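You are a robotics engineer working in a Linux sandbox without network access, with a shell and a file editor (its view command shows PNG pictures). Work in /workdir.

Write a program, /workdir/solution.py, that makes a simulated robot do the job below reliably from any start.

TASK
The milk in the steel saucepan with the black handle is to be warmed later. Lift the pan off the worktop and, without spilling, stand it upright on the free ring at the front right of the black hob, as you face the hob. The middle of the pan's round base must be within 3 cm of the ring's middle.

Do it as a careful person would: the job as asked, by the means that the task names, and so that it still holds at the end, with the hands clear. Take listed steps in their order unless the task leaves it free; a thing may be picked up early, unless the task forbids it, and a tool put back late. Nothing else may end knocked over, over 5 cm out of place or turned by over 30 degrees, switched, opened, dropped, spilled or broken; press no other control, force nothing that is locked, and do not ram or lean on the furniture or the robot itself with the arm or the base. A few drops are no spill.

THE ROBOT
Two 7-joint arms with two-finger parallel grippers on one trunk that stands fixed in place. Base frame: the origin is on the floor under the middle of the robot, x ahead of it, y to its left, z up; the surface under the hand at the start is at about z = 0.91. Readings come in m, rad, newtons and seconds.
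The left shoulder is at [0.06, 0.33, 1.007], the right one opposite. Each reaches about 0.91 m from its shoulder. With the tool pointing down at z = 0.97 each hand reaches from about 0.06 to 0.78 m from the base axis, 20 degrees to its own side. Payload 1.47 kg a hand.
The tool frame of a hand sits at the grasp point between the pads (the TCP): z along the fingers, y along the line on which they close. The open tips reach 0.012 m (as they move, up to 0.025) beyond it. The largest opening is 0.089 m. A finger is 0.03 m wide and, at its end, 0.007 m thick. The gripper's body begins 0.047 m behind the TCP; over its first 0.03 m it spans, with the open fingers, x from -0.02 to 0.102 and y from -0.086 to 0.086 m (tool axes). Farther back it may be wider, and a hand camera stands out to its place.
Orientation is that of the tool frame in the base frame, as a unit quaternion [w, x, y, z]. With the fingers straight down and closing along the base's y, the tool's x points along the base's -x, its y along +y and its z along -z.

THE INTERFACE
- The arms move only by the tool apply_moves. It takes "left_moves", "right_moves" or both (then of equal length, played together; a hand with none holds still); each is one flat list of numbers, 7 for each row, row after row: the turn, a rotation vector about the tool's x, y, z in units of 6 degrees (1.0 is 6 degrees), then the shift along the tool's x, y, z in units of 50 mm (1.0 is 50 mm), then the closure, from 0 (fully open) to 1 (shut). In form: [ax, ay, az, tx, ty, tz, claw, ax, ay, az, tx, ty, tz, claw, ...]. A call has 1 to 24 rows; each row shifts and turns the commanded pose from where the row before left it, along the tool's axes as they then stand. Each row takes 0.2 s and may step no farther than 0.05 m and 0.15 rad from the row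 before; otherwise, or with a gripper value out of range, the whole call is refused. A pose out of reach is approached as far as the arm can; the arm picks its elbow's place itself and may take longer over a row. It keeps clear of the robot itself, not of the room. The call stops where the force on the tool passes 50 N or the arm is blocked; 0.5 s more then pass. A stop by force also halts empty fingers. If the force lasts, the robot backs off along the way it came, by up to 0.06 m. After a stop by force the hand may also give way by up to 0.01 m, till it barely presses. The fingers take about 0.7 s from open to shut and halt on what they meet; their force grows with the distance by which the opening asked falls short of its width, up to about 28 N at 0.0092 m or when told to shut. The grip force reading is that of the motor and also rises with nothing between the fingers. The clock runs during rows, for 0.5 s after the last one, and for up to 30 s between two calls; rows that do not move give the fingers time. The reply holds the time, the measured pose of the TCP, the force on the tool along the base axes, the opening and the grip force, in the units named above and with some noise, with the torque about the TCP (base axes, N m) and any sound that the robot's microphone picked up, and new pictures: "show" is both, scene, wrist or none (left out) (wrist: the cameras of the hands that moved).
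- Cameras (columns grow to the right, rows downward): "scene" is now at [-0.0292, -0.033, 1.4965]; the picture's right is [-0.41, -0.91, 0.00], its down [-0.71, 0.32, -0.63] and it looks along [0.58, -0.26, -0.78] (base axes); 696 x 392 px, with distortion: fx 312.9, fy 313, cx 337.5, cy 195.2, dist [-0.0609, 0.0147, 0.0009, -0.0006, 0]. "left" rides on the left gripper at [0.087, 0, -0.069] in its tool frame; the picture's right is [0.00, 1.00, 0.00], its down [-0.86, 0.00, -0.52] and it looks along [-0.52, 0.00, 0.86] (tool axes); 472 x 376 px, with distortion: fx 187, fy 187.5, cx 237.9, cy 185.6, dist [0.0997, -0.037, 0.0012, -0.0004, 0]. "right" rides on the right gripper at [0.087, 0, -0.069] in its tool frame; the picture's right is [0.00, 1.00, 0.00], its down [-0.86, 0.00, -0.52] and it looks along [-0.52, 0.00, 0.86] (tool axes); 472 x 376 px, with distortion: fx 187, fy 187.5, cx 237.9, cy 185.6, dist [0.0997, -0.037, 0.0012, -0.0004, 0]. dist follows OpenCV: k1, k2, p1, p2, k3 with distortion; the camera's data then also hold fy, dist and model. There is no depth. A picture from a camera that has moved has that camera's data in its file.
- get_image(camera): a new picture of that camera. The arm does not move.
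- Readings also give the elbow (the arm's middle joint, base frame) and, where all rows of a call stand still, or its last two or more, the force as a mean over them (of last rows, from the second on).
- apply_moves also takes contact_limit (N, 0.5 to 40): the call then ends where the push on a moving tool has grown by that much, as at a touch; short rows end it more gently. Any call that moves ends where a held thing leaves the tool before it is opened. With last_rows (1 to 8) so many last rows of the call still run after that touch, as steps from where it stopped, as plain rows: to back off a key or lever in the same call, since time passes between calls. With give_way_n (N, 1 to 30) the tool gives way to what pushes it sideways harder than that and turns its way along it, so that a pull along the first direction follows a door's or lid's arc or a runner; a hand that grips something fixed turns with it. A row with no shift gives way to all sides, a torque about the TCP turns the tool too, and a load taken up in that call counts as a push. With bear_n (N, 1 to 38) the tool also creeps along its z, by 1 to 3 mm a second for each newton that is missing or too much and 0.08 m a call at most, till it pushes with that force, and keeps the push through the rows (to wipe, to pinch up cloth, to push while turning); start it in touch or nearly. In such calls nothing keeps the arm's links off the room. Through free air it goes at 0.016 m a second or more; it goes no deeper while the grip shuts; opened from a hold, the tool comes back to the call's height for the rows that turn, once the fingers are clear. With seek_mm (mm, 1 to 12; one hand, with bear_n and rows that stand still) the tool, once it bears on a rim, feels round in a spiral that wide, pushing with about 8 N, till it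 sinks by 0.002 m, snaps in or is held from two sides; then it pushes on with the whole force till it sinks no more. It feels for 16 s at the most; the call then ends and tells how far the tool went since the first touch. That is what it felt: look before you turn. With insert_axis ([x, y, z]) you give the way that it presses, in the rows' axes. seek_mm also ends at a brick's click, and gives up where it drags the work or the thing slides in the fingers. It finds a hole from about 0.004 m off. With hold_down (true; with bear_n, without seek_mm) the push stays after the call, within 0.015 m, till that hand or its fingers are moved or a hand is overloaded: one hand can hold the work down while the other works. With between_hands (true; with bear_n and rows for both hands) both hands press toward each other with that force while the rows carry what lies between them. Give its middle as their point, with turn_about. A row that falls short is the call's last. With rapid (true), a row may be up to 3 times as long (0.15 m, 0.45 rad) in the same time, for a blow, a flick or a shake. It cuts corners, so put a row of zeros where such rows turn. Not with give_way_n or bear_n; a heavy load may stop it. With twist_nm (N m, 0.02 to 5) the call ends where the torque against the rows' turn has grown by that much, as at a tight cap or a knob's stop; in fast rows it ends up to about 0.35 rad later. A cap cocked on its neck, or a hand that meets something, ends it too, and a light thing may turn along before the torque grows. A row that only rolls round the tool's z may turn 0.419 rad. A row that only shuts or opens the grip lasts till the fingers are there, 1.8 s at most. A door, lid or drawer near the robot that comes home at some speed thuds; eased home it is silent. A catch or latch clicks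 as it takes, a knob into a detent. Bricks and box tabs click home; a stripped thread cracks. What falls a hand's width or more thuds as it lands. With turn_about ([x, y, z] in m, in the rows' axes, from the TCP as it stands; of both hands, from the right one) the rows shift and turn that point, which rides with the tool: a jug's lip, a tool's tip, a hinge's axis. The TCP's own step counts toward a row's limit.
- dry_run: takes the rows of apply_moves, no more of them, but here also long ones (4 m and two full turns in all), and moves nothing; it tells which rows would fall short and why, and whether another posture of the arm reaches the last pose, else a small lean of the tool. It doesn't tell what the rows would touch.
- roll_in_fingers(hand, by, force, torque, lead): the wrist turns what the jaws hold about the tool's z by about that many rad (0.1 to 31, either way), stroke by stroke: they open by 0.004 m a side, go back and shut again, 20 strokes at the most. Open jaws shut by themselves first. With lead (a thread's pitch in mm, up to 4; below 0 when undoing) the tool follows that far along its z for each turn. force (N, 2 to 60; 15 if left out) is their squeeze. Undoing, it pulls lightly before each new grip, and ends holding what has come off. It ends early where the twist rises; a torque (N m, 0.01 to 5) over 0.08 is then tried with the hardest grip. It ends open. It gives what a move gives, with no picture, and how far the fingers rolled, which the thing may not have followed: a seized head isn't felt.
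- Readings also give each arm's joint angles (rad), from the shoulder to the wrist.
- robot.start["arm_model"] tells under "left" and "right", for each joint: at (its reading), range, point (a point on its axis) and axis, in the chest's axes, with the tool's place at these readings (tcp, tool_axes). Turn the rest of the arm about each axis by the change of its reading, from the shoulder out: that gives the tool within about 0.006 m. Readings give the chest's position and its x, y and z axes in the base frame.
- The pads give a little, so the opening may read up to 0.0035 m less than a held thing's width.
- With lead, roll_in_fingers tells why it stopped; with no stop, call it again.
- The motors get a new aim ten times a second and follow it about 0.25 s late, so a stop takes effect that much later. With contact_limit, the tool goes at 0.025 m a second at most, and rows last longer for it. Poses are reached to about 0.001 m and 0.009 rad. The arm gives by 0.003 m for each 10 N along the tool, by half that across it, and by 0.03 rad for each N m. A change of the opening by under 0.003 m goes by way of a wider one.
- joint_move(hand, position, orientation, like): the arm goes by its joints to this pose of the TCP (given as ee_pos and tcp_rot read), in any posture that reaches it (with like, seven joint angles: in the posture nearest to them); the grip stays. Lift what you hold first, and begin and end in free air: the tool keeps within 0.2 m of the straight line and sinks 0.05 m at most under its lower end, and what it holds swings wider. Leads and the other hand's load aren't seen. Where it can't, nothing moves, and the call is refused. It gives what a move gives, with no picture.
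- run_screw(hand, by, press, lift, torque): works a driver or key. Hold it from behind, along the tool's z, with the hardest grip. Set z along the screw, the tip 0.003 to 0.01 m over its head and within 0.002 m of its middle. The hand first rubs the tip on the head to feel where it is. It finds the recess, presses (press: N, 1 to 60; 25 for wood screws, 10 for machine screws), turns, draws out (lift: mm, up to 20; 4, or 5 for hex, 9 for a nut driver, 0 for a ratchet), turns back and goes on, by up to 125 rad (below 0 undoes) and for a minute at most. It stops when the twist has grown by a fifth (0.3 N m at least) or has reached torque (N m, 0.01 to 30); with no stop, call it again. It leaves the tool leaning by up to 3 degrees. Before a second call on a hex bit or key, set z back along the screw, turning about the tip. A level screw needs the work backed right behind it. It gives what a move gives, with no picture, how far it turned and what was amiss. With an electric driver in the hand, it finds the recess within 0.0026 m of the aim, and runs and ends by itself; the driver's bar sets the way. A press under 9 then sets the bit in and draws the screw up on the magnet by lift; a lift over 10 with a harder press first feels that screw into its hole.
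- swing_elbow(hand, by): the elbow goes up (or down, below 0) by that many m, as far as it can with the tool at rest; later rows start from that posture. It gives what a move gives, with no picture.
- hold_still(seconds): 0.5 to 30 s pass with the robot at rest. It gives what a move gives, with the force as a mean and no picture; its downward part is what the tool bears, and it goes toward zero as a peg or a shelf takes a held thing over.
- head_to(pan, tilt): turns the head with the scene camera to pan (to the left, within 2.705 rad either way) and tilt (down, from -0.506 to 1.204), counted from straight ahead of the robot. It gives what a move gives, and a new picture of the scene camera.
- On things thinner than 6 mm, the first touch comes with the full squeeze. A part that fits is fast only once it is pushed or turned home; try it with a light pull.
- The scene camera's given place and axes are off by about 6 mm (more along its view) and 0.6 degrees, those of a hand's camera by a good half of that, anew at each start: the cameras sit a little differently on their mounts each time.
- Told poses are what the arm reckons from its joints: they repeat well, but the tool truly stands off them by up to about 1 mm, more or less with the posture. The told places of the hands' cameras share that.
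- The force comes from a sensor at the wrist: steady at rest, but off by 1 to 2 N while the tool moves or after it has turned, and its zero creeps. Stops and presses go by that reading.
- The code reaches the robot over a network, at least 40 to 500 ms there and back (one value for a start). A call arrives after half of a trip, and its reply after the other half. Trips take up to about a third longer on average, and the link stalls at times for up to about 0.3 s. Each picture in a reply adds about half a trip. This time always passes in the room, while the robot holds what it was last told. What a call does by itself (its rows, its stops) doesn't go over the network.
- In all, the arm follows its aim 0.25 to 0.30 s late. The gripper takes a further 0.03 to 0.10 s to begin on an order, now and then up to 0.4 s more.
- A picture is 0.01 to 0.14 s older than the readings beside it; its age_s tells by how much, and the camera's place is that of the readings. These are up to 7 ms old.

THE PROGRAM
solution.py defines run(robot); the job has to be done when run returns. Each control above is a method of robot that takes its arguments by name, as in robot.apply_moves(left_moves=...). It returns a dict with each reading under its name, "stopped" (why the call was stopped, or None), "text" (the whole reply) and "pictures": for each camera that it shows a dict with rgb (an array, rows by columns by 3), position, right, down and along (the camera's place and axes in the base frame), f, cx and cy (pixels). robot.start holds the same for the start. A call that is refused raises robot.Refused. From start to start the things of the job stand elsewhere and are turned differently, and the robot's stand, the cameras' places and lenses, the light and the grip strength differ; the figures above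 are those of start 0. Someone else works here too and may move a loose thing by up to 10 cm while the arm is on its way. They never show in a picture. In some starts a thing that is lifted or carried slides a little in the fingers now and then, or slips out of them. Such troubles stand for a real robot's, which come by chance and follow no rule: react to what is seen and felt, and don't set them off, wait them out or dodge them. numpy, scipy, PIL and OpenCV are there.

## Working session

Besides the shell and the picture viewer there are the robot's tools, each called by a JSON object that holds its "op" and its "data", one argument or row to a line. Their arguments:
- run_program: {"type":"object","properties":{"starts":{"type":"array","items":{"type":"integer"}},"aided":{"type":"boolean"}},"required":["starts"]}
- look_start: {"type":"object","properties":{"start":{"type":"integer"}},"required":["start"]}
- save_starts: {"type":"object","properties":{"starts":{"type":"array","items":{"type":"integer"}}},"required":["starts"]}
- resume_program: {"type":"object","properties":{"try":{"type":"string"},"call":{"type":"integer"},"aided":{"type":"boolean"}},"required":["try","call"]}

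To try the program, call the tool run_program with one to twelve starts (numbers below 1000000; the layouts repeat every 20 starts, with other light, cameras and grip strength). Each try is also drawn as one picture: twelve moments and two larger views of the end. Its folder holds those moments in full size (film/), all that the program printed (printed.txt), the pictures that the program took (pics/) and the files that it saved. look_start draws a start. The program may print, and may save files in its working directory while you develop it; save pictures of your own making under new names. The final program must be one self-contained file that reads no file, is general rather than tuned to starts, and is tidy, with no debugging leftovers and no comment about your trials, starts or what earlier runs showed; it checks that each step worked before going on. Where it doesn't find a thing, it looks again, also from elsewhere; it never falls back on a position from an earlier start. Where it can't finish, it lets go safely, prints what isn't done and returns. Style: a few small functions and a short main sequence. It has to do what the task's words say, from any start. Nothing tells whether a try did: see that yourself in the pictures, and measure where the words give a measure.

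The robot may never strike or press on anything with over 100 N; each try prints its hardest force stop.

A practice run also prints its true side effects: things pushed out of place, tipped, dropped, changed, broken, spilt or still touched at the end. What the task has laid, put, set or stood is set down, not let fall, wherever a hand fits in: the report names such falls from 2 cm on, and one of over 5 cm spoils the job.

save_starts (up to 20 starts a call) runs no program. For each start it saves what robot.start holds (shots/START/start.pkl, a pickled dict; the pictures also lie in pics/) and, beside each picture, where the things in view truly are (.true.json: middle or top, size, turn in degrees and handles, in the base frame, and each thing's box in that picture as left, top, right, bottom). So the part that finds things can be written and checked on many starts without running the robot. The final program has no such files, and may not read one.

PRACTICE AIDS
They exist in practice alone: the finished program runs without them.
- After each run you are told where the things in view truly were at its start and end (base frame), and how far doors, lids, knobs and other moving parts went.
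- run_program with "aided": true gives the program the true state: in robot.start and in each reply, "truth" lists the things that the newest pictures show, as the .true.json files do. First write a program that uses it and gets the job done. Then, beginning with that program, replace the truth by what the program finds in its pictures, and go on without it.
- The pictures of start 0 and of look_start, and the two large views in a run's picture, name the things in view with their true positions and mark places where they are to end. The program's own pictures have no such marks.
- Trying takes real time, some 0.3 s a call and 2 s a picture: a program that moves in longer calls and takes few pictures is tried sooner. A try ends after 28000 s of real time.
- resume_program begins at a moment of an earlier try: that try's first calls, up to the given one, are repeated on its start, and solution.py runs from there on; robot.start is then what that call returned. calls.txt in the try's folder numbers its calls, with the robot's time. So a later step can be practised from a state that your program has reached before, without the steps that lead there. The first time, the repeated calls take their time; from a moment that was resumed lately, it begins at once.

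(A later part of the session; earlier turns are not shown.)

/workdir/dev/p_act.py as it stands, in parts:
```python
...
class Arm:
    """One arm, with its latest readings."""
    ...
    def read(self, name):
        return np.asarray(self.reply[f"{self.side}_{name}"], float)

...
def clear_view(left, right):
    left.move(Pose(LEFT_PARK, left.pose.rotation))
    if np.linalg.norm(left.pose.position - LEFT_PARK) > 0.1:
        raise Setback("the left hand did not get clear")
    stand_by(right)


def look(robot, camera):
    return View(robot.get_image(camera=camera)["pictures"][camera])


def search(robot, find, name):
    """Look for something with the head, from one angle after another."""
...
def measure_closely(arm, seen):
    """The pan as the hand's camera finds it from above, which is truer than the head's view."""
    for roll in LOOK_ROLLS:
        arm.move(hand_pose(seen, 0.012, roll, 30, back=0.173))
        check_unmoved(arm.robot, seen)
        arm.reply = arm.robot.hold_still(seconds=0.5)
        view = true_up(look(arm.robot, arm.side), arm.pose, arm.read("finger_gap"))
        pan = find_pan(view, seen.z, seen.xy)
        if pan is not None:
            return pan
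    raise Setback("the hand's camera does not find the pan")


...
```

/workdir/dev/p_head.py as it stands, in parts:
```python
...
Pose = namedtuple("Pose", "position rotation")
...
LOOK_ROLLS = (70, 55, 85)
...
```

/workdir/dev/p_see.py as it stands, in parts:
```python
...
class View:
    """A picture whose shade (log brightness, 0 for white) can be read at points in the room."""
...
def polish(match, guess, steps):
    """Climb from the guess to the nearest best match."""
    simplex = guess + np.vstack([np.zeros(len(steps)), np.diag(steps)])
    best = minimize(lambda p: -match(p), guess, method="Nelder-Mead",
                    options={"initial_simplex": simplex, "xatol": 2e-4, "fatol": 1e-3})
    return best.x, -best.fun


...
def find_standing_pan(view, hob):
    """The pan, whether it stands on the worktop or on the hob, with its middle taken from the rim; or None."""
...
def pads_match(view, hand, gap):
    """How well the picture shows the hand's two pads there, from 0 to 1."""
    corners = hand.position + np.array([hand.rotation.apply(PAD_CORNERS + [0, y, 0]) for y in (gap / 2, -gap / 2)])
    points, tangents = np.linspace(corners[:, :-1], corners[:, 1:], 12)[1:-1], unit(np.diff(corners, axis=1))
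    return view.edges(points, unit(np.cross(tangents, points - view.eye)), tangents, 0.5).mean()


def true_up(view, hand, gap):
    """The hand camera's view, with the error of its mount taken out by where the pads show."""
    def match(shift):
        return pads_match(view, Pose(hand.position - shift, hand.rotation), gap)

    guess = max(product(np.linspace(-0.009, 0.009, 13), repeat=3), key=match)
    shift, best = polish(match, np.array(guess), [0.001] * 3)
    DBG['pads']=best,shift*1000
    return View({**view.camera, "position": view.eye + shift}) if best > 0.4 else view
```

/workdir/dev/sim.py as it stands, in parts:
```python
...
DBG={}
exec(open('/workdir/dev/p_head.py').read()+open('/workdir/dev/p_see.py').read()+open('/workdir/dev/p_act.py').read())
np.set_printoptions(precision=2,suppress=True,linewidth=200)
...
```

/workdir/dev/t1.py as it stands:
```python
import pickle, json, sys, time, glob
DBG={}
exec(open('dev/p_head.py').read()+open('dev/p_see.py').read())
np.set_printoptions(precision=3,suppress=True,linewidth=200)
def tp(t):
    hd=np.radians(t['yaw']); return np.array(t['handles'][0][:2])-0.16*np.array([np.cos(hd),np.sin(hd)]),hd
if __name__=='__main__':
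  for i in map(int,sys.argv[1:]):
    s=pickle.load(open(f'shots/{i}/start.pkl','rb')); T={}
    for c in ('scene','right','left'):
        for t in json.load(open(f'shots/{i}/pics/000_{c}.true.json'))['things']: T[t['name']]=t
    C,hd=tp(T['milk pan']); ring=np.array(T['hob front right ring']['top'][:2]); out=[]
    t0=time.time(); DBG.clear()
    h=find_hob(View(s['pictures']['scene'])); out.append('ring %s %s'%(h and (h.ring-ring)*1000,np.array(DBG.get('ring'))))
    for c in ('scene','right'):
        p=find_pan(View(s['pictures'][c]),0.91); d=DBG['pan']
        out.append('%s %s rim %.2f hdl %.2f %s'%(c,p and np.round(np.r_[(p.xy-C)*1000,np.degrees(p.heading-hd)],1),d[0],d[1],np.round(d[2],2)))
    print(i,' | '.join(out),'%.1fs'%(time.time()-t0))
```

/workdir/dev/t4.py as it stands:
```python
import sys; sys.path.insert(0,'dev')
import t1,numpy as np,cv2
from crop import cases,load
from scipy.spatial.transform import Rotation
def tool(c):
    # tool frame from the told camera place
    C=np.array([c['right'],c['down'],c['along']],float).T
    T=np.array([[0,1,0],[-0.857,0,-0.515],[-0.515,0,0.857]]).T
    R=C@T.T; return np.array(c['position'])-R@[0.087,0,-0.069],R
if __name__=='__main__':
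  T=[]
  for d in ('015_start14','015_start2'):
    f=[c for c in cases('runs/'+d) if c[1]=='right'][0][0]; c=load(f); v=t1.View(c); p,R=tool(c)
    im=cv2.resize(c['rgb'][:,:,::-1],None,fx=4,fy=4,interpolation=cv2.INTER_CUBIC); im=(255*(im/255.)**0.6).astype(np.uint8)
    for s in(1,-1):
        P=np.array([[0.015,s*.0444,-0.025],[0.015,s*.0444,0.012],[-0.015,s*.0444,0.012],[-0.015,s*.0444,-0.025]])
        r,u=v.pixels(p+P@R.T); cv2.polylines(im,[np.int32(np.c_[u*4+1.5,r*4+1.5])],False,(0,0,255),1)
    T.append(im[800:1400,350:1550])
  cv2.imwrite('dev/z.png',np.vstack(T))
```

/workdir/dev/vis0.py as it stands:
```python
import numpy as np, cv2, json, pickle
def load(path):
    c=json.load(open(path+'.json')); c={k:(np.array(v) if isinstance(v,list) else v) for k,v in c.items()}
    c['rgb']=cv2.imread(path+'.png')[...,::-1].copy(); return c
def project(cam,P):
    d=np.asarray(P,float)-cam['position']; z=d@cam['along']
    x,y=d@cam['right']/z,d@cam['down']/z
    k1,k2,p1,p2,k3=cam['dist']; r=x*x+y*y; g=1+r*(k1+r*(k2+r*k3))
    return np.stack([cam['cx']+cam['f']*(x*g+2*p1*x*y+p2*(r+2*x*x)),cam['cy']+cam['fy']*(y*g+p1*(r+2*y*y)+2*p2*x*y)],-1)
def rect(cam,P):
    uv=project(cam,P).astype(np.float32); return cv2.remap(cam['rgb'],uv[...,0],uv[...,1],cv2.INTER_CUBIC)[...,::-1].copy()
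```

```bash
cd /workdir; grep -E 'displaced<|carry<|lower<|set_down|draw_back|find_pan|grip<take' runs/021_start10/log.txt | cut -c1-185 | awk 'NR>=6' | grep -v can_reach | awk '{ if ($2 ~ /^lower/) {n++; buf=$0; if (n==1) print; } else { if (n>1) print buf " (n=" n ")"; n=0; print } }'
```

```text
 48.0 displaced<run apply_moves [5] p[0.568,-0.196,1.01] F[-0.8,0.3,-5.9] T[-0.68,0.04,-0.06] gap 0.0196/23.2 q[-0.0,0.1,-0.1,2.6,-0.7,-0.9,-1.4]
 49.7 displaced<run apply_moves [5] p[0.589,-0.183,1.008] F[-0.2,0.3,-5.9] T[-0.77,0.05,-0.04] gap 0.0196/22.7 q[-0.0,0.2,-0.0,2.5,-0.8,-0.9,-1.3]
 51.6 displaced<run apply_moves [5] p[0.61,-0.171,1.008] F[-0.2,0.1,-5.6] T[-0.73,0.0,-0.03] gap 0.0196/22.5 q[-0.0,0.3,-0.0,2.3,-1.0,-0.9,-1.3]
 53.4 displaced<run apply_moves [5] p[0.63,-0.157,1.008] F[-0.3,0.0,-5.6] T[-0.74,-0.02,-0.02] gap 0.0196/22.8 q[-0.0,0.4,-0.0,2.2,-1.0,-0.9,-1.2]
 54.3 lower<set_down apply_moves [1,5] p[0.631,-0.157,1.005] F[0.3,0.3,-6.3] T[-0.69,-0.08,0.01] gap 0.0196/22.9 q[-0.0,0.4,-0.0,2.2,-1.0,-0.9,-1.2]
 59.2 lower<set_down apply_moves [1,5] p[0.632,-0.158,1.004] F[-0.7,0.1,-6.5] T[-0.68,-0.15,-0.08] gap 0.0196/22.6 q[-0.0,0.4,-0.0,2.2,-1.0,-0.9,-1.2] (n=6)
 61.1 set_down<let_go apply_moves [6] p[0.631,-0.158,1.013] F[-0.2,0.8,-6.6] T[-0.69,-0.14,-0.1] gap 0.0196/23.1 q[-0.1,0.4,-0.0,2.2,-1.1,-0.9,-1.2]
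 65.7 set_down<let_go apply_moves [19] p[0.546,-0.208,1.01] F[-0.2,-0.4,-6.8] T[-0.65,0.0,0.04] gap 0.0196/22.8 q[-0.0,0.0,-0.0,2.7,-0.6,-0.9,-1.5]
 66.6 lower<set_down apply_moves [1,5] p[0.547,-0.208,1.007] F[0.0,-0.1,-6.2] T[-0.69,0.1,0.01] gap 0.0196/23.3 q[0.0,0.0,-0.0,2.7,-0.6,-0.9,-1.5]
 77.4 lower<set_down apply_moves [1,5] p[0.547,-0.208,0.98] F[0.6,-0.2,-3.5] T[-0.17,-0.08,-0.05] gap 0.0196/23.4 q[0.0,0.1,-0.0,2.7,-0.6,-1.0,-1.5] (n=12)
 80.3 grip<set_down apply_moves [8] p[0.547,-0.209,0.979] F[-0.4,0.0,0.1] T[-0.01,-0.01,-0.02] gap 0.052/0.0 q[0.0,0.1,-0.0,2.7,-0.6,-1.0,-1.5]
 82.5 draw_back<let_go apply_moves [6] p[0.475,-0.229,0.99] F[0.0,0.2,-0.2] T[0.01,-0.03,-0.03] gap 0.052/0.1 q[-0.0,-0.1,-0.1,3.0,-0.7,-1.0,-1.5]
      dbg {'pan': [0.48, 0.724, 0.602], 'find_pan1': [0.573, -0.086, -94.127], 'rim': 0.49, 'find_rim3': [0.573, -0.085]}
      dbg {'pads': [0.594, -0.734, 1.847, 0.48], 'pan': [0.459, 0.682, 0.57], 'find_pan2': [0.56, -0.084, -94.817]}
125.9 grip<take_handle apply_moves [3] p[0.498,-0.22,1.004] F[-0.1,-0.4,-0.6] T[0.06,-0.08,0.04] gap 0.052/0.0 q[-0.1,-0.3,0.0,2.8,-0.8,-0.6,-1.1]
131.3 grip<take_handle apply_moves [3] p[0.547,-0.202,0.975] F[-0.2,0.4,1.7] T[-0.06,-0.16,-0.13] gap 0.0192/23.6 q[-0.1,0.1,0.2,2.8,-0.3,-1.0,-1.7]
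134.0 carry<bring_over_ring apply_moves [9] p[0.547,-0.202,1.009] F[-0.4,0.2,-5.9] T[-0.67,0.13,-0.04] gap 0.0192/22.7 q[-0.1,-0.0,0.2,2.8,-0.4,-0.9,-1.6]
137.0 carry<bring_over_ring apply_moves [10] p[0.551,-0.129,1.008] F[0.0,0.4,0.3] T[-0.65,0.18,-0.05] gap 0.0241/17.2 q[0.0,0.1,0.4,2.7,0.0,-0.9,-1.7]
138.8 lower<set_down apply_moves [1,5] p[0.551,-0.13,1.008] F[-0.4,0.1,-0.5] T[-0.66,0.14,-0.03] gap 0.0196/23.0 q[0.0,0.1,0.4,2.7,0.0,-0.8,-1.7]
146.2 lower<set_down apply_moves [1,5] p[0.551,-0.128,0.99] F[0.2,-0.4,-0.2] T[-0.07,0.03,0.04] gap 0.0196/23.1 q[0.0,0.1,0.4,2.7,0.0,-0.9,-1.8] (n=8)
149.0 grip<set_down apply_moves [8] p[0.551,-0.128,0.99] F[0.3,-0.8,-0.1] T[0.01,0.03,0.09] gap 0.052/0.6 q[0.0,0.1,0.4,2.7,0.0,-0.9,-1.8]
151.4 set_down<let_go apply_moves [4,5] p[0.551,-0.129,0.98] F[-0.2,0.1,0.0] T[0.0,-0.02,-0.02] gap 0.052/0.1 q[0.1,0.2,0.3,2.7,0.0,-1.0,-1.8]
153.5 draw_back<let_go apply_moves [6] p[0.476,-0.124,0.992] F[0.1,0.3,0.1] T[-0.03,0.02,-0.03] gap 0.052/0.0 q[0.1,-0.0,0.4,2.9,0.2,-1.0,-1.7]
      dbg {'pan': [0.601, 0.756, 0.679], 'find_pan1': [0.594, -0.016, -108.125], 'rim': 0.587, 'find_rim3': [0.587, -0.017]}
      dbg {'pads': [0.531, 1.45, 8.351, 8.995], 'pan': [0.529, 0.573, 0.551], 'find_pan2': [0.588, -0.007, -106.429]}
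187.3 grip<take_handle apply_moves [3] p[0.499,-0.129,1.01] F[0.2,-0.6,-0.5] T[0.05,-0.06,0.08] gap 0.052/0.1 q[0.4,-0.3,0.0,2.5,-2.1,0.2,0.6]
193.6 grip<take_handle apply_moves [3] p[0.552,-0.12,0.98] F[-0.6,-0.5,-0.4] T[-0.52,0.15,0.04] gap 0.0196/22.4 q[0.5,-0.1,-0.0,2.4,-2.6,0.5,1.0]
196.9 carry<bring_over_ring apply_moves [9] p[0.552,-0.121,1.016] F[-0.3,-0.1,-5.9] T[-0.6,0.25,0.01] gap 0.0196/23.2 q[0.5,-0.2,-0.0,2.4,-2.5,0.4,0.9]
199.7 carry<bring_over_ring apply_moves [10] p[0.551,-0.046,1.016] F[-0.7,0.3,-6.2] T[-0.62,0.19,-0.05] gap 0.0196/22.9 q[0.5,-0.1,0.1,2.3,-2.3,0.5,0.8]
202.4 carry<bring_over_ring apply_moves [10] p[0.551,0.027,1.016] F[-0.2,0.0,-6.0] T[-0.61,0.23,0.0] gap 0.0196/22.7 q[0.6,0.1,0.2,2.2,-2.0,0.6,0.6]
204.5 carry<bring_over_ring apply_moves [4] p[0.536,0.017,1.016] F[-0.1,0.1,-6.0] T[-0.6,0.27,-0.02] gap 0.0196/23.4 q[0.6,0.0,0.2,2.2,-2.0,0.6,0.6]
206.0 lower<set_down apply_moves [1,5] p[0.537,0.017,1.013] F[-0.1,0.0,-6.6] T[-0.57,0.16,0.0] gap 0.0196/22.7 q[0.6,0.0,0.2,2.2,-2.0,0.6,0.6]
219.5 lower<set_down apply_moves [1,5] p[0.537,0.018,0.981] F[-1.1,-1.1,0.2] T[-0.26,-0.15,0.04] gap 0.0192/23.1 q[0.6,0.1,0.2,2.3,-2.1,0.7,0.7] (n=15)
223.4 grip<set_down apply_moves [8] p[0.536,0.018,0.981] F[-0.1,-0.1,0.4] T[0.0,0.05,0.02] gap 0.0512/0.1 q[0.6,0.1,0.2,2.3,-2.1,0.7,0.7]
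226.4 draw_back<let_go apply_moves [6] p[0.466,0.041,0.99] F[-0.1,0.1,0.3] T[-0.01,0.03,-0.01] gap 0.0512/0.0 q[0.7,-0.0,0.3,2.4,-1.9,0.8,0.6]
      dbg {'pan': [0.674, 0.515, 0.595], 'find_pan1': [0.592, 0.132, -102.444], 'rim': 0.73, 'find_rim3': [0.584, 0.133]}
```

```bash
cd /workdir; for d in runs/018_start6 runs/019_* runs/020_* runs/021_*; do echo -n "$d: "; grep -o "'pads': \[[^]]*\]" $d/log.txt | sed "s/'pads': //" | tr '\n' ' '; echo; done; ls runs/021_start10/pics | grep right | grep png
```

```text
runs/018_start6: [0.575, -0.123, -1.201, 2.744] [0.663, -0.3, -0.459, 3.239] 
runs/019_start1: [0.58, -0.795, 1.754, 2.351] [0.521, -1.009, 1.271, 2.884] 
runs/019_start10: [0.596, -1.332, 2.082, 0.096] [0.604, -1.329, 2.481, 1.296] 
runs/019_start11: [0.531, 0.061, 2.269, 3.615] [0.66, 0.94, 2.062, 2.9] 
runs/019_start13: [0.643, 3.336, -1.069, -4.615] [0.671, 3.136, -1.577, -4.616] 
runs/019_start9: [0.612, -0.416, 1.656, 1.755] [0.659, -0.406, 2.094, 1.302] 
runs/020_start10: [0.608, -1.197, 2.077, 0.492] [0.58, -1.203, 2.196, 0.468] 
runs/020_start16: [0.63, 1.974, -2.008, -5.898] [0.63, 1.583, -2.179, -5.826] 
runs/021_start10: [0.593, -1.302, 1.748, 0.585] [0.594, -0.734, 1.847, 0.48] [0.531, 1.45, 8.351, 8.995] 
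runs/021_start12: [0.634, -1.32, -3.307, 0.91] [0.625, -1.532, -3.427, 1.768] 
runs/021_start3: [0.542, -0.371, 0.36, 8.103] [0.638, -0.215, 0.616, 7.604] 
000_right.png
011_right.png
074_right.png
112_right.png
```

View /workdir/runs/021_start10/pics/112_right.png

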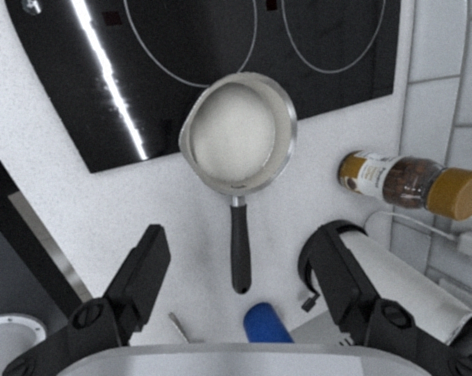

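View /workdir/runs/021_start10/pics/011_right.png

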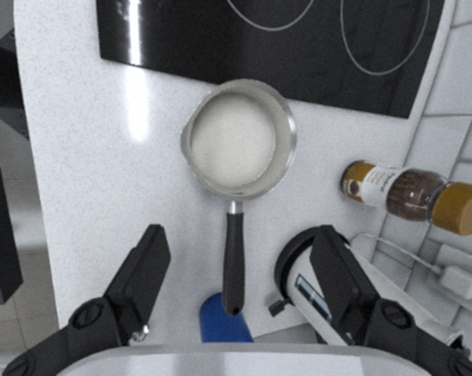

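```bash
cd /workdir; cat dev/t7.py; cat runs/021_start10/pics/112_right.json | head -c 700
```

```text
import sys; sys.path.insert(0,'dev')
from t1 import *
from crop import cases,load
import re,ast
from multiprocessing import Pool
def one(d):
    C=[c for c in cases(d) if c[1]=='scene']; ring=np.array(ast.literal_eval(re.search(r'TRUE hob front right ring (\[.*?\])',open(d+'/log.txt').read())[1]))[:2]
    hob=find_hob(View(load(C[0][0]))); f,cam,xy,z,yaw,tilt,st=C[-1]
    if not st.startswith('search') or len(C)<5: return None
    v=View(load(f)); p=find_pan(v,HOB_Z,xy); r=find_rim(v,HOB_Z,xy)
    f0,_,xy0,*_=C[1]; v=View(load(f0)); p0=find_pan(v,WORKTOP_Z,xy0); r0=find_rim(v,WORKTOP_Z,xy0)
    e=hob.ring-ring
    return np.r_[p.xy-xy-e,r-xy-e,p0.xy-xy0-e,r0-xy0-e]*1e3
A=np.array([a for a in Pool(8).map(one,sorted(glob.glob('runs/01[2356]_*'))) if a is not None]); print(len(A),'end joint, end rim, start joint, start rim');print(A.mean(0));print(A.std(0));print(np.abs(A).max(0))
{"position": [0.5039, 0.0162, 1.1925], "right": [0.9195, -0.2074, 0.3341], "down": [-0.3074, -0.9091, 0.2813], "along": [0.2455, -0.3613, -0.8995], "f": 187.0, "cx": 237.9, "cy": 185.6, "fy": 187.5, "dist": [0.0997, -0.037, 0.0012, -0.0004, 0], "model": "radial", "age_s": 0.048}
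```

```bash
cd /workdir; cat dev/t6.py; cat dev/crop.py | head -40; head -12 dev/t1.py; head -20 runs/021_start10/calls.txt | cut -c1-200
```

```text
import sys,time; sys.path.insert(0,'dev')
from t1 import *
from t4 import tool
from crop import cases,load
for pat in sys.argv[1:]:
  for f,cam,xy,z,yaw,tilt,st in cases(pat):
    if cam!='right': continue
    pic=load(f); p0,R=tool(pic); t=time.time(); v=true_up(View(pic),Pose(p0,Rotation.from_matrix(R)),0.0888); t=time.time()-t
    p=find_pan(v,round(z,3),xy); print(f[5:],'%.1fs'%t,round(DBG['pads'][0],2),np.round(R.T@DBG['pads'][1],1),np.round((handle_point(p,0.118)-handle_point(Pan(xy,0.91,yaw),0.118))[:2]*1e3,1))
import sys,glob,re,ast,os; sys.path.insert(0,'dev')
import t1,numpy as np,cv2
from vis0 import load
def cases(pat):
    """(picture path, camera, true xy, base z, yaw, tilt, stage) for every picture of the aided runs"""
    for d in sorted(glob.glob(pat)):
        L=open(d+'/log.txt').read().splitlines(); pan=None; F={c:sorted(glob.glob(d+'/pics/*_%s.png'%c))[1:] for c in('scene','right')}
        for i,l in enumerate(L):
            if l.startswith('      '): continue
            for k in L[i+1:i+12]:
                if not k.startswith('      '): break
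                m=re.match(r'\s+TRUE milk pan (\[.*?\])',k)
                if m: pan=ast.literal_eval(m[1])
            for cam in('scene','right'):
                if ('head_to' in l and cam=='scene') or "get_image ['%s']"%cam in l: f=F[cam].pop(0)[:-4]; yield f,cam,np.array(pan[:2]),pan[2]-0.076,np.radians(pan[3]),pan[4],l.split()[1]
if __name__=='__main__':
    T=[]
    for f,cam,xy,z,yaw,tilt,st in cases('runs/008_*'):
        if cam=='scene' and st.startswith('check_unmoved<meas') and f.split('/')[1] not in [t[0] for t in T]:
            c=load(f); v=t1.View(c); r,u=v.pixels(np.r_[xy,z+0.05][None]).ravel().astype(int)
            T.append((f.split('/')[1],cv2.resize(c['rgb'][r-45:r+45,u-50:u+50,::-1],None,fx=3,fy=3,interpolation=cv2.INTER_CUBIC)))
    print([t[0] for t in T]); T=[t[1] for t in T]
    cv2.imwrite('dev/z.png',np.vstack([np.hstack(T[:5]),np.hstack(T[5:10])]))
import pickle, json, sys, time, glob
DBG={}
exec(open('dev/p_head.py').read()+open('dev/p_see.py').read())
np.set_printoptions(precision=3,suppress=True,linewidth=200)
def tp(t):
    hd=np.radians(t['yaw']); return np.array(t['handles'][0][:2])-0.16*np.array([np.cos(hd),np.sin(hd)]),hd
if __name__=='__main__':
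  for i in map(int,sys.argv[1:]):
    s=pickle.load(open(f'shots/{i}/start.pkl','rb')); T={}
    for c in ('scene','right','left'):
        for t in json.load(open(f'shots/{i}/pics/000_{c}.true.json'))['things']: T[t['name']]=t
    C,hd=tp(T['milk pan']); ring=np.array(T['hob front right ring']['top'][:2]); out=[]
1 3.3 s apply_moves
2 3.5 s dry_run
3 4.7 s apply_moves
4 6.8 s joint_move
5 8.1 s head_to
6 11.9 s head_to
7 15.9 s apply_moves
8 16.1 s get_image
9 17.6 s hold_still
10 17.8 s get_image
11 19.6 s dry_run
12 21.6 s apply_moves
13 25.4 s joint_move
14 25.6 s dry_run
15 35.8 s apply_moves
16 36.0 s get_image
17 38.1 s apply_moves
18 41.3 s apply_moves
19 41.5 s get_image
20 43.6 s apply_moves
```

```bash
cd /workdir; grep -n -A8 'def tool' dev/t4.py; cat > dev/t8.py <<'E'
import sys,time; sys.path.insert(0,'dev')
from t1 import *
from t4 import tool
from vis0 import load
from multiprocessing import Pool
def calib(pic):
    p0,R=tool(pic); hand=Pose(p0,Rotation.from_matrix(R)); v=View(pic)
    m=lambda s: pads_match(v,Pose(hand.position-R@s,hand.rotation),0.0888)
    G=np.array(list(product(np.linspace(-0.009,0.009,13),repeat=3))); sc=np.array([m(g) for g in G])
    s,b=polish(m,G[sc.argmax()],[0.001]*3)
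    far=np.linalg.norm(G-s,axis=1)>0.006
    return np.r_[s*1e3,b,sc[far].max()]
def one(f):
    pic=load(f[:-4]); first=load(f.rsplit('/',1)[0]+'/000_right')
    return f,calib(pic),calib({**pic,'rgb':np.maximum(pic['rgb'],first['rgb'])}),calib(first)
F=[f for f in sorted(glob.glob('runs/01[3-9]*/pics/*_right.png')+glob.glob('runs/02*/pics/*_right.png')) if '000_right' not in f]
out=Pool(8).map(one,F); pickle.dump(out,open('/tmp/t8.pkl','wb'))
np.set_printoptions(precision=2)
for f,a,b,c in out:
    if np.abs(a-b)[:3].max()>1.2 or b[3]-b[4]<0.15: print(f[5:-10],a,b,c)
A=np.array([o[1] for o in out]);B=np.array([o[2] for o in out]);C=np.array([o[3] for o in out])
for X in (A,B,C): print(len(X),'score min/mean',X[:,3].min().round(2),X[:,3].mean().round(2),'margin min/mean',(X[:,3]-X[:,4]).min().round(2),(X[:,3]-X[:,4]).mean().round(2),'mean',X[:,:3].mean(0),'sd',X[:,:3].std(0))
E
nproc; time python3 dev/t8.py
```

```text
5:def tool(c):
6-    # tool frame from the told camera place
7-    C=np.array([c['right'],c['down'],c['along']],float).T
8-    T=np.array([[0,1,0],[-0.857,0,-0.515],[-0.515,0,0.857]]).T
9-    R=C@T.T; return np.array(c['position'])-R@[0.087,0,-0.069],R
10-if __name__=='__main__':
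11-  T=[]
12-  for d in ('015_start14','015_start2'):
13-    f=[c for c in cases('runs/'+d) if c[1]=='right'][0][0]; c=load(f); v=t1.View(c); p,R=tool(c)
2
015_start11/pics/010 [ 3.18  1.63 -1.81  0.53  0.48] [ 2.68  1.17 -0.44  0.5   0.39] [2.59 1.07 0.02 0.38 0.3 ]
015_start3/pics/010 [ 1.2   2.61 -6.58  0.55  0.44] [ 1.16  2.58 -6.35  0.51  0.38] [ 1.88  2.6  -6.2   0.38  0.31]
015_start6/pics/010 [-0.34  0.54 -2.87  0.57  0.47] [ 0.06  0.43 -2.41  0.54  0.45] [ 7.83  3.06 -7.09  0.33  0.26]
016_start16/pics/011 [-4.79 -1.13  5.27  0.62  0.48] [-4.65 -1.18  5.2   0.59  0.47] [ 8.72  2.17 -0.75  0.37  0.3 ]
016_start17/pics/011 [-4.22 -2.32  1.18  0.57  0.48] [-4.34 -2.34  1.32  0.57  0.48] [-1.57 -3.52  3.64  0.3   0.24]
016_start27/pics/011 [-5.69 -3.93  3.24  0.57  0.45] [-5.84 -3.91  3.35  0.57  0.47] [-0.05 -1.82 -0.39  0.38  0.37]
017_start319/pics/011 [0.86 0.71 3.43 0.63 0.49] [1.05 0.69 3.53 0.6  0.48] [0.27 0.46 3.76 0.34 0.29]
017_start408/pics/011 [2.12 5.62 0.38 0.63 0.53] [2.18 5.61 0.79 0.63 0.48] [ 6.06  7.6  -2.76  0.45  0.34]
018_start16/pics/011 [-4.74 -1.15  5.04  0.62  0.48] [-4.65 -1.18  5.3   0.6   0.45] [ 8.72  2.17 -0.75  0.37  0.3 ]
018_start6/pics/011 [-0.43  0.45 -3.1   0.57  0.48] [ 0.04  0.41 -2.39  0.55  0.46] [ 7.83  3.06 -7.09  0.33  0.26]
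019_start10/pics/070 [ 2.37 -1.15 -0.8   0.6   0.49] [ 2.53 -1.18 -0.63  0.55  0.45] [ 4.16 -2.55  7.21  0.28  0.22]
019_start11/pics/011 [ 3.    1.5  -1.5   0.52  0.45] [ 2.56  1.17 -0.29  0.5   0.39] [2.59 1.07 0.02 0.38 0.3 ]
020_start10/pics/069 [ 2.17 -1.23 -0.39  0.58  0.48] [ 1.79 -1.31 -0.18  0.59  0.46] [ 4.16 -2.55  7.21  0.28  0.22]
021_start10/pics/074 [ 1.74 -1.18 -0.45  0.59  0.47] [ 1.31 -1.22 -0.7   0.58  0.45] [ 4.16 -2.55  7.21  0.28  0.22]
021_start10/pics/112 [ 9.44  2.15 -6.32  0.53  0.51] [ 1.24 -1.26 -0.44  0.51  0.46] [ 4.16 -2.55  7.21  0.28  0.22]
021_start3/pics/011 [ 1.9   2.72 -6.38  0.55  0.43] [ 1.45  2.63 -6.26  0.51  0.38] [ 1.88  2.6  -6.2   0.38  0.31]
69 score min/mean 0.52 0.61 margin min/mean 0.02 0.16 mean [-0.65  0.06  0.6 ] sd [3.   2.05 3.64]
69 score min/mean 0.5 0.61 margin min/mean 0.05 0.2 mean [-0.84 -0.02  0.89] sd [2.74 2.01 3.51]
69 score min/mean 0.28 0.37 margin min/mean 0.01 0.07 mean [2.85 0.82 0.11] sd [4.4  3.02 4.36]
real	1m32.076s
user	3m1.497s
sys	0m0.662s
```

```bash
cd /workdir; python3 - <<'E'
import cv2,numpy as np
rows=[]
for d,n in (('021_start10','112'),('019_start11','011'),('016_start17','011')):
    a=cv2.imread(f'runs/{d}/pics/000_right.png'); b=cv2.imread(f'runs/{d}/pics/{n}_right.png')
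    rows.append(np.hstack([x[170:376] for x in (a,b,np.maximum(a,b))]))
cv2.imwrite('dev/z.png',np.vstack(rows))
E
```

```text
(no output)
```

View /workdir/dev/z.png

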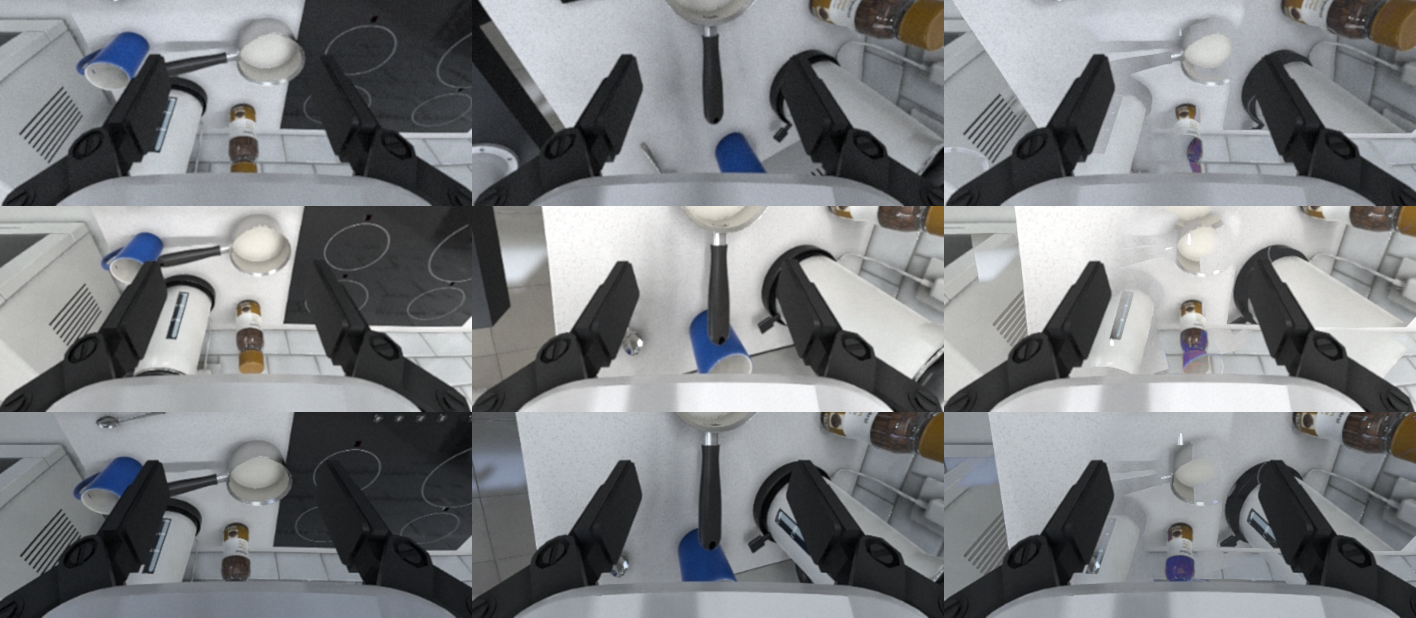

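```bash
cd /workdir; python3 - <<'E'
p='/workdir/dev/p_see.py'
s=open(p).read()
old=s[s.index('def true_up('):s.index('    guess = max(product(')]
new='''def true_up(view, elsewhere, hand, gap):
    """The hand camera's view, with the error of its mount taken out by where the pads show.

    A view from elsewhere is laid over it, which lightens dark things behind the black fingers.
    """
    fingers = View({**view.camera, "rgb": np.maximum(view.camera["rgb"], elsewhere.camera["rgb"])})

    def match(shift):
        return pads_match(fingers, Pose(hand.position - shift, hand.rotation), gap)

'''
s=s.replace(old,new); open(p,'w').write(s)
p='/workdir/dev/p_act.py'
s=open(p).read()
s=s.replace('''    for roll in LOOK_ROLLS:
''','''    elsewhere = look(arm.robot, arm.side)
    for roll in LOOK_ROLLS:
''').replace('true_up(look(arm.robot, arm.side), arm.pose,','true_up(look(arm.robot, arm.side), elsewhere, arm.pose,')
open(p,'w').write(s)
E
cat > dev/x3.py <<'E'


def run(robot):
    left, right = Arm(robot, "left"), Arm(robot, "right")
    clear_view(left, right)
    hob = search(robot, find_hob, "hob")
    seen = search(robot, lambda view: find_standing_pan(view, hob), "pan")
    measure_closely(right, seen)
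E
cat dev/p_head.py dev/p_see.py dev/p_act.py dev/x3.py dev/p_log.py > solution.py
```

```text
(no output)
```

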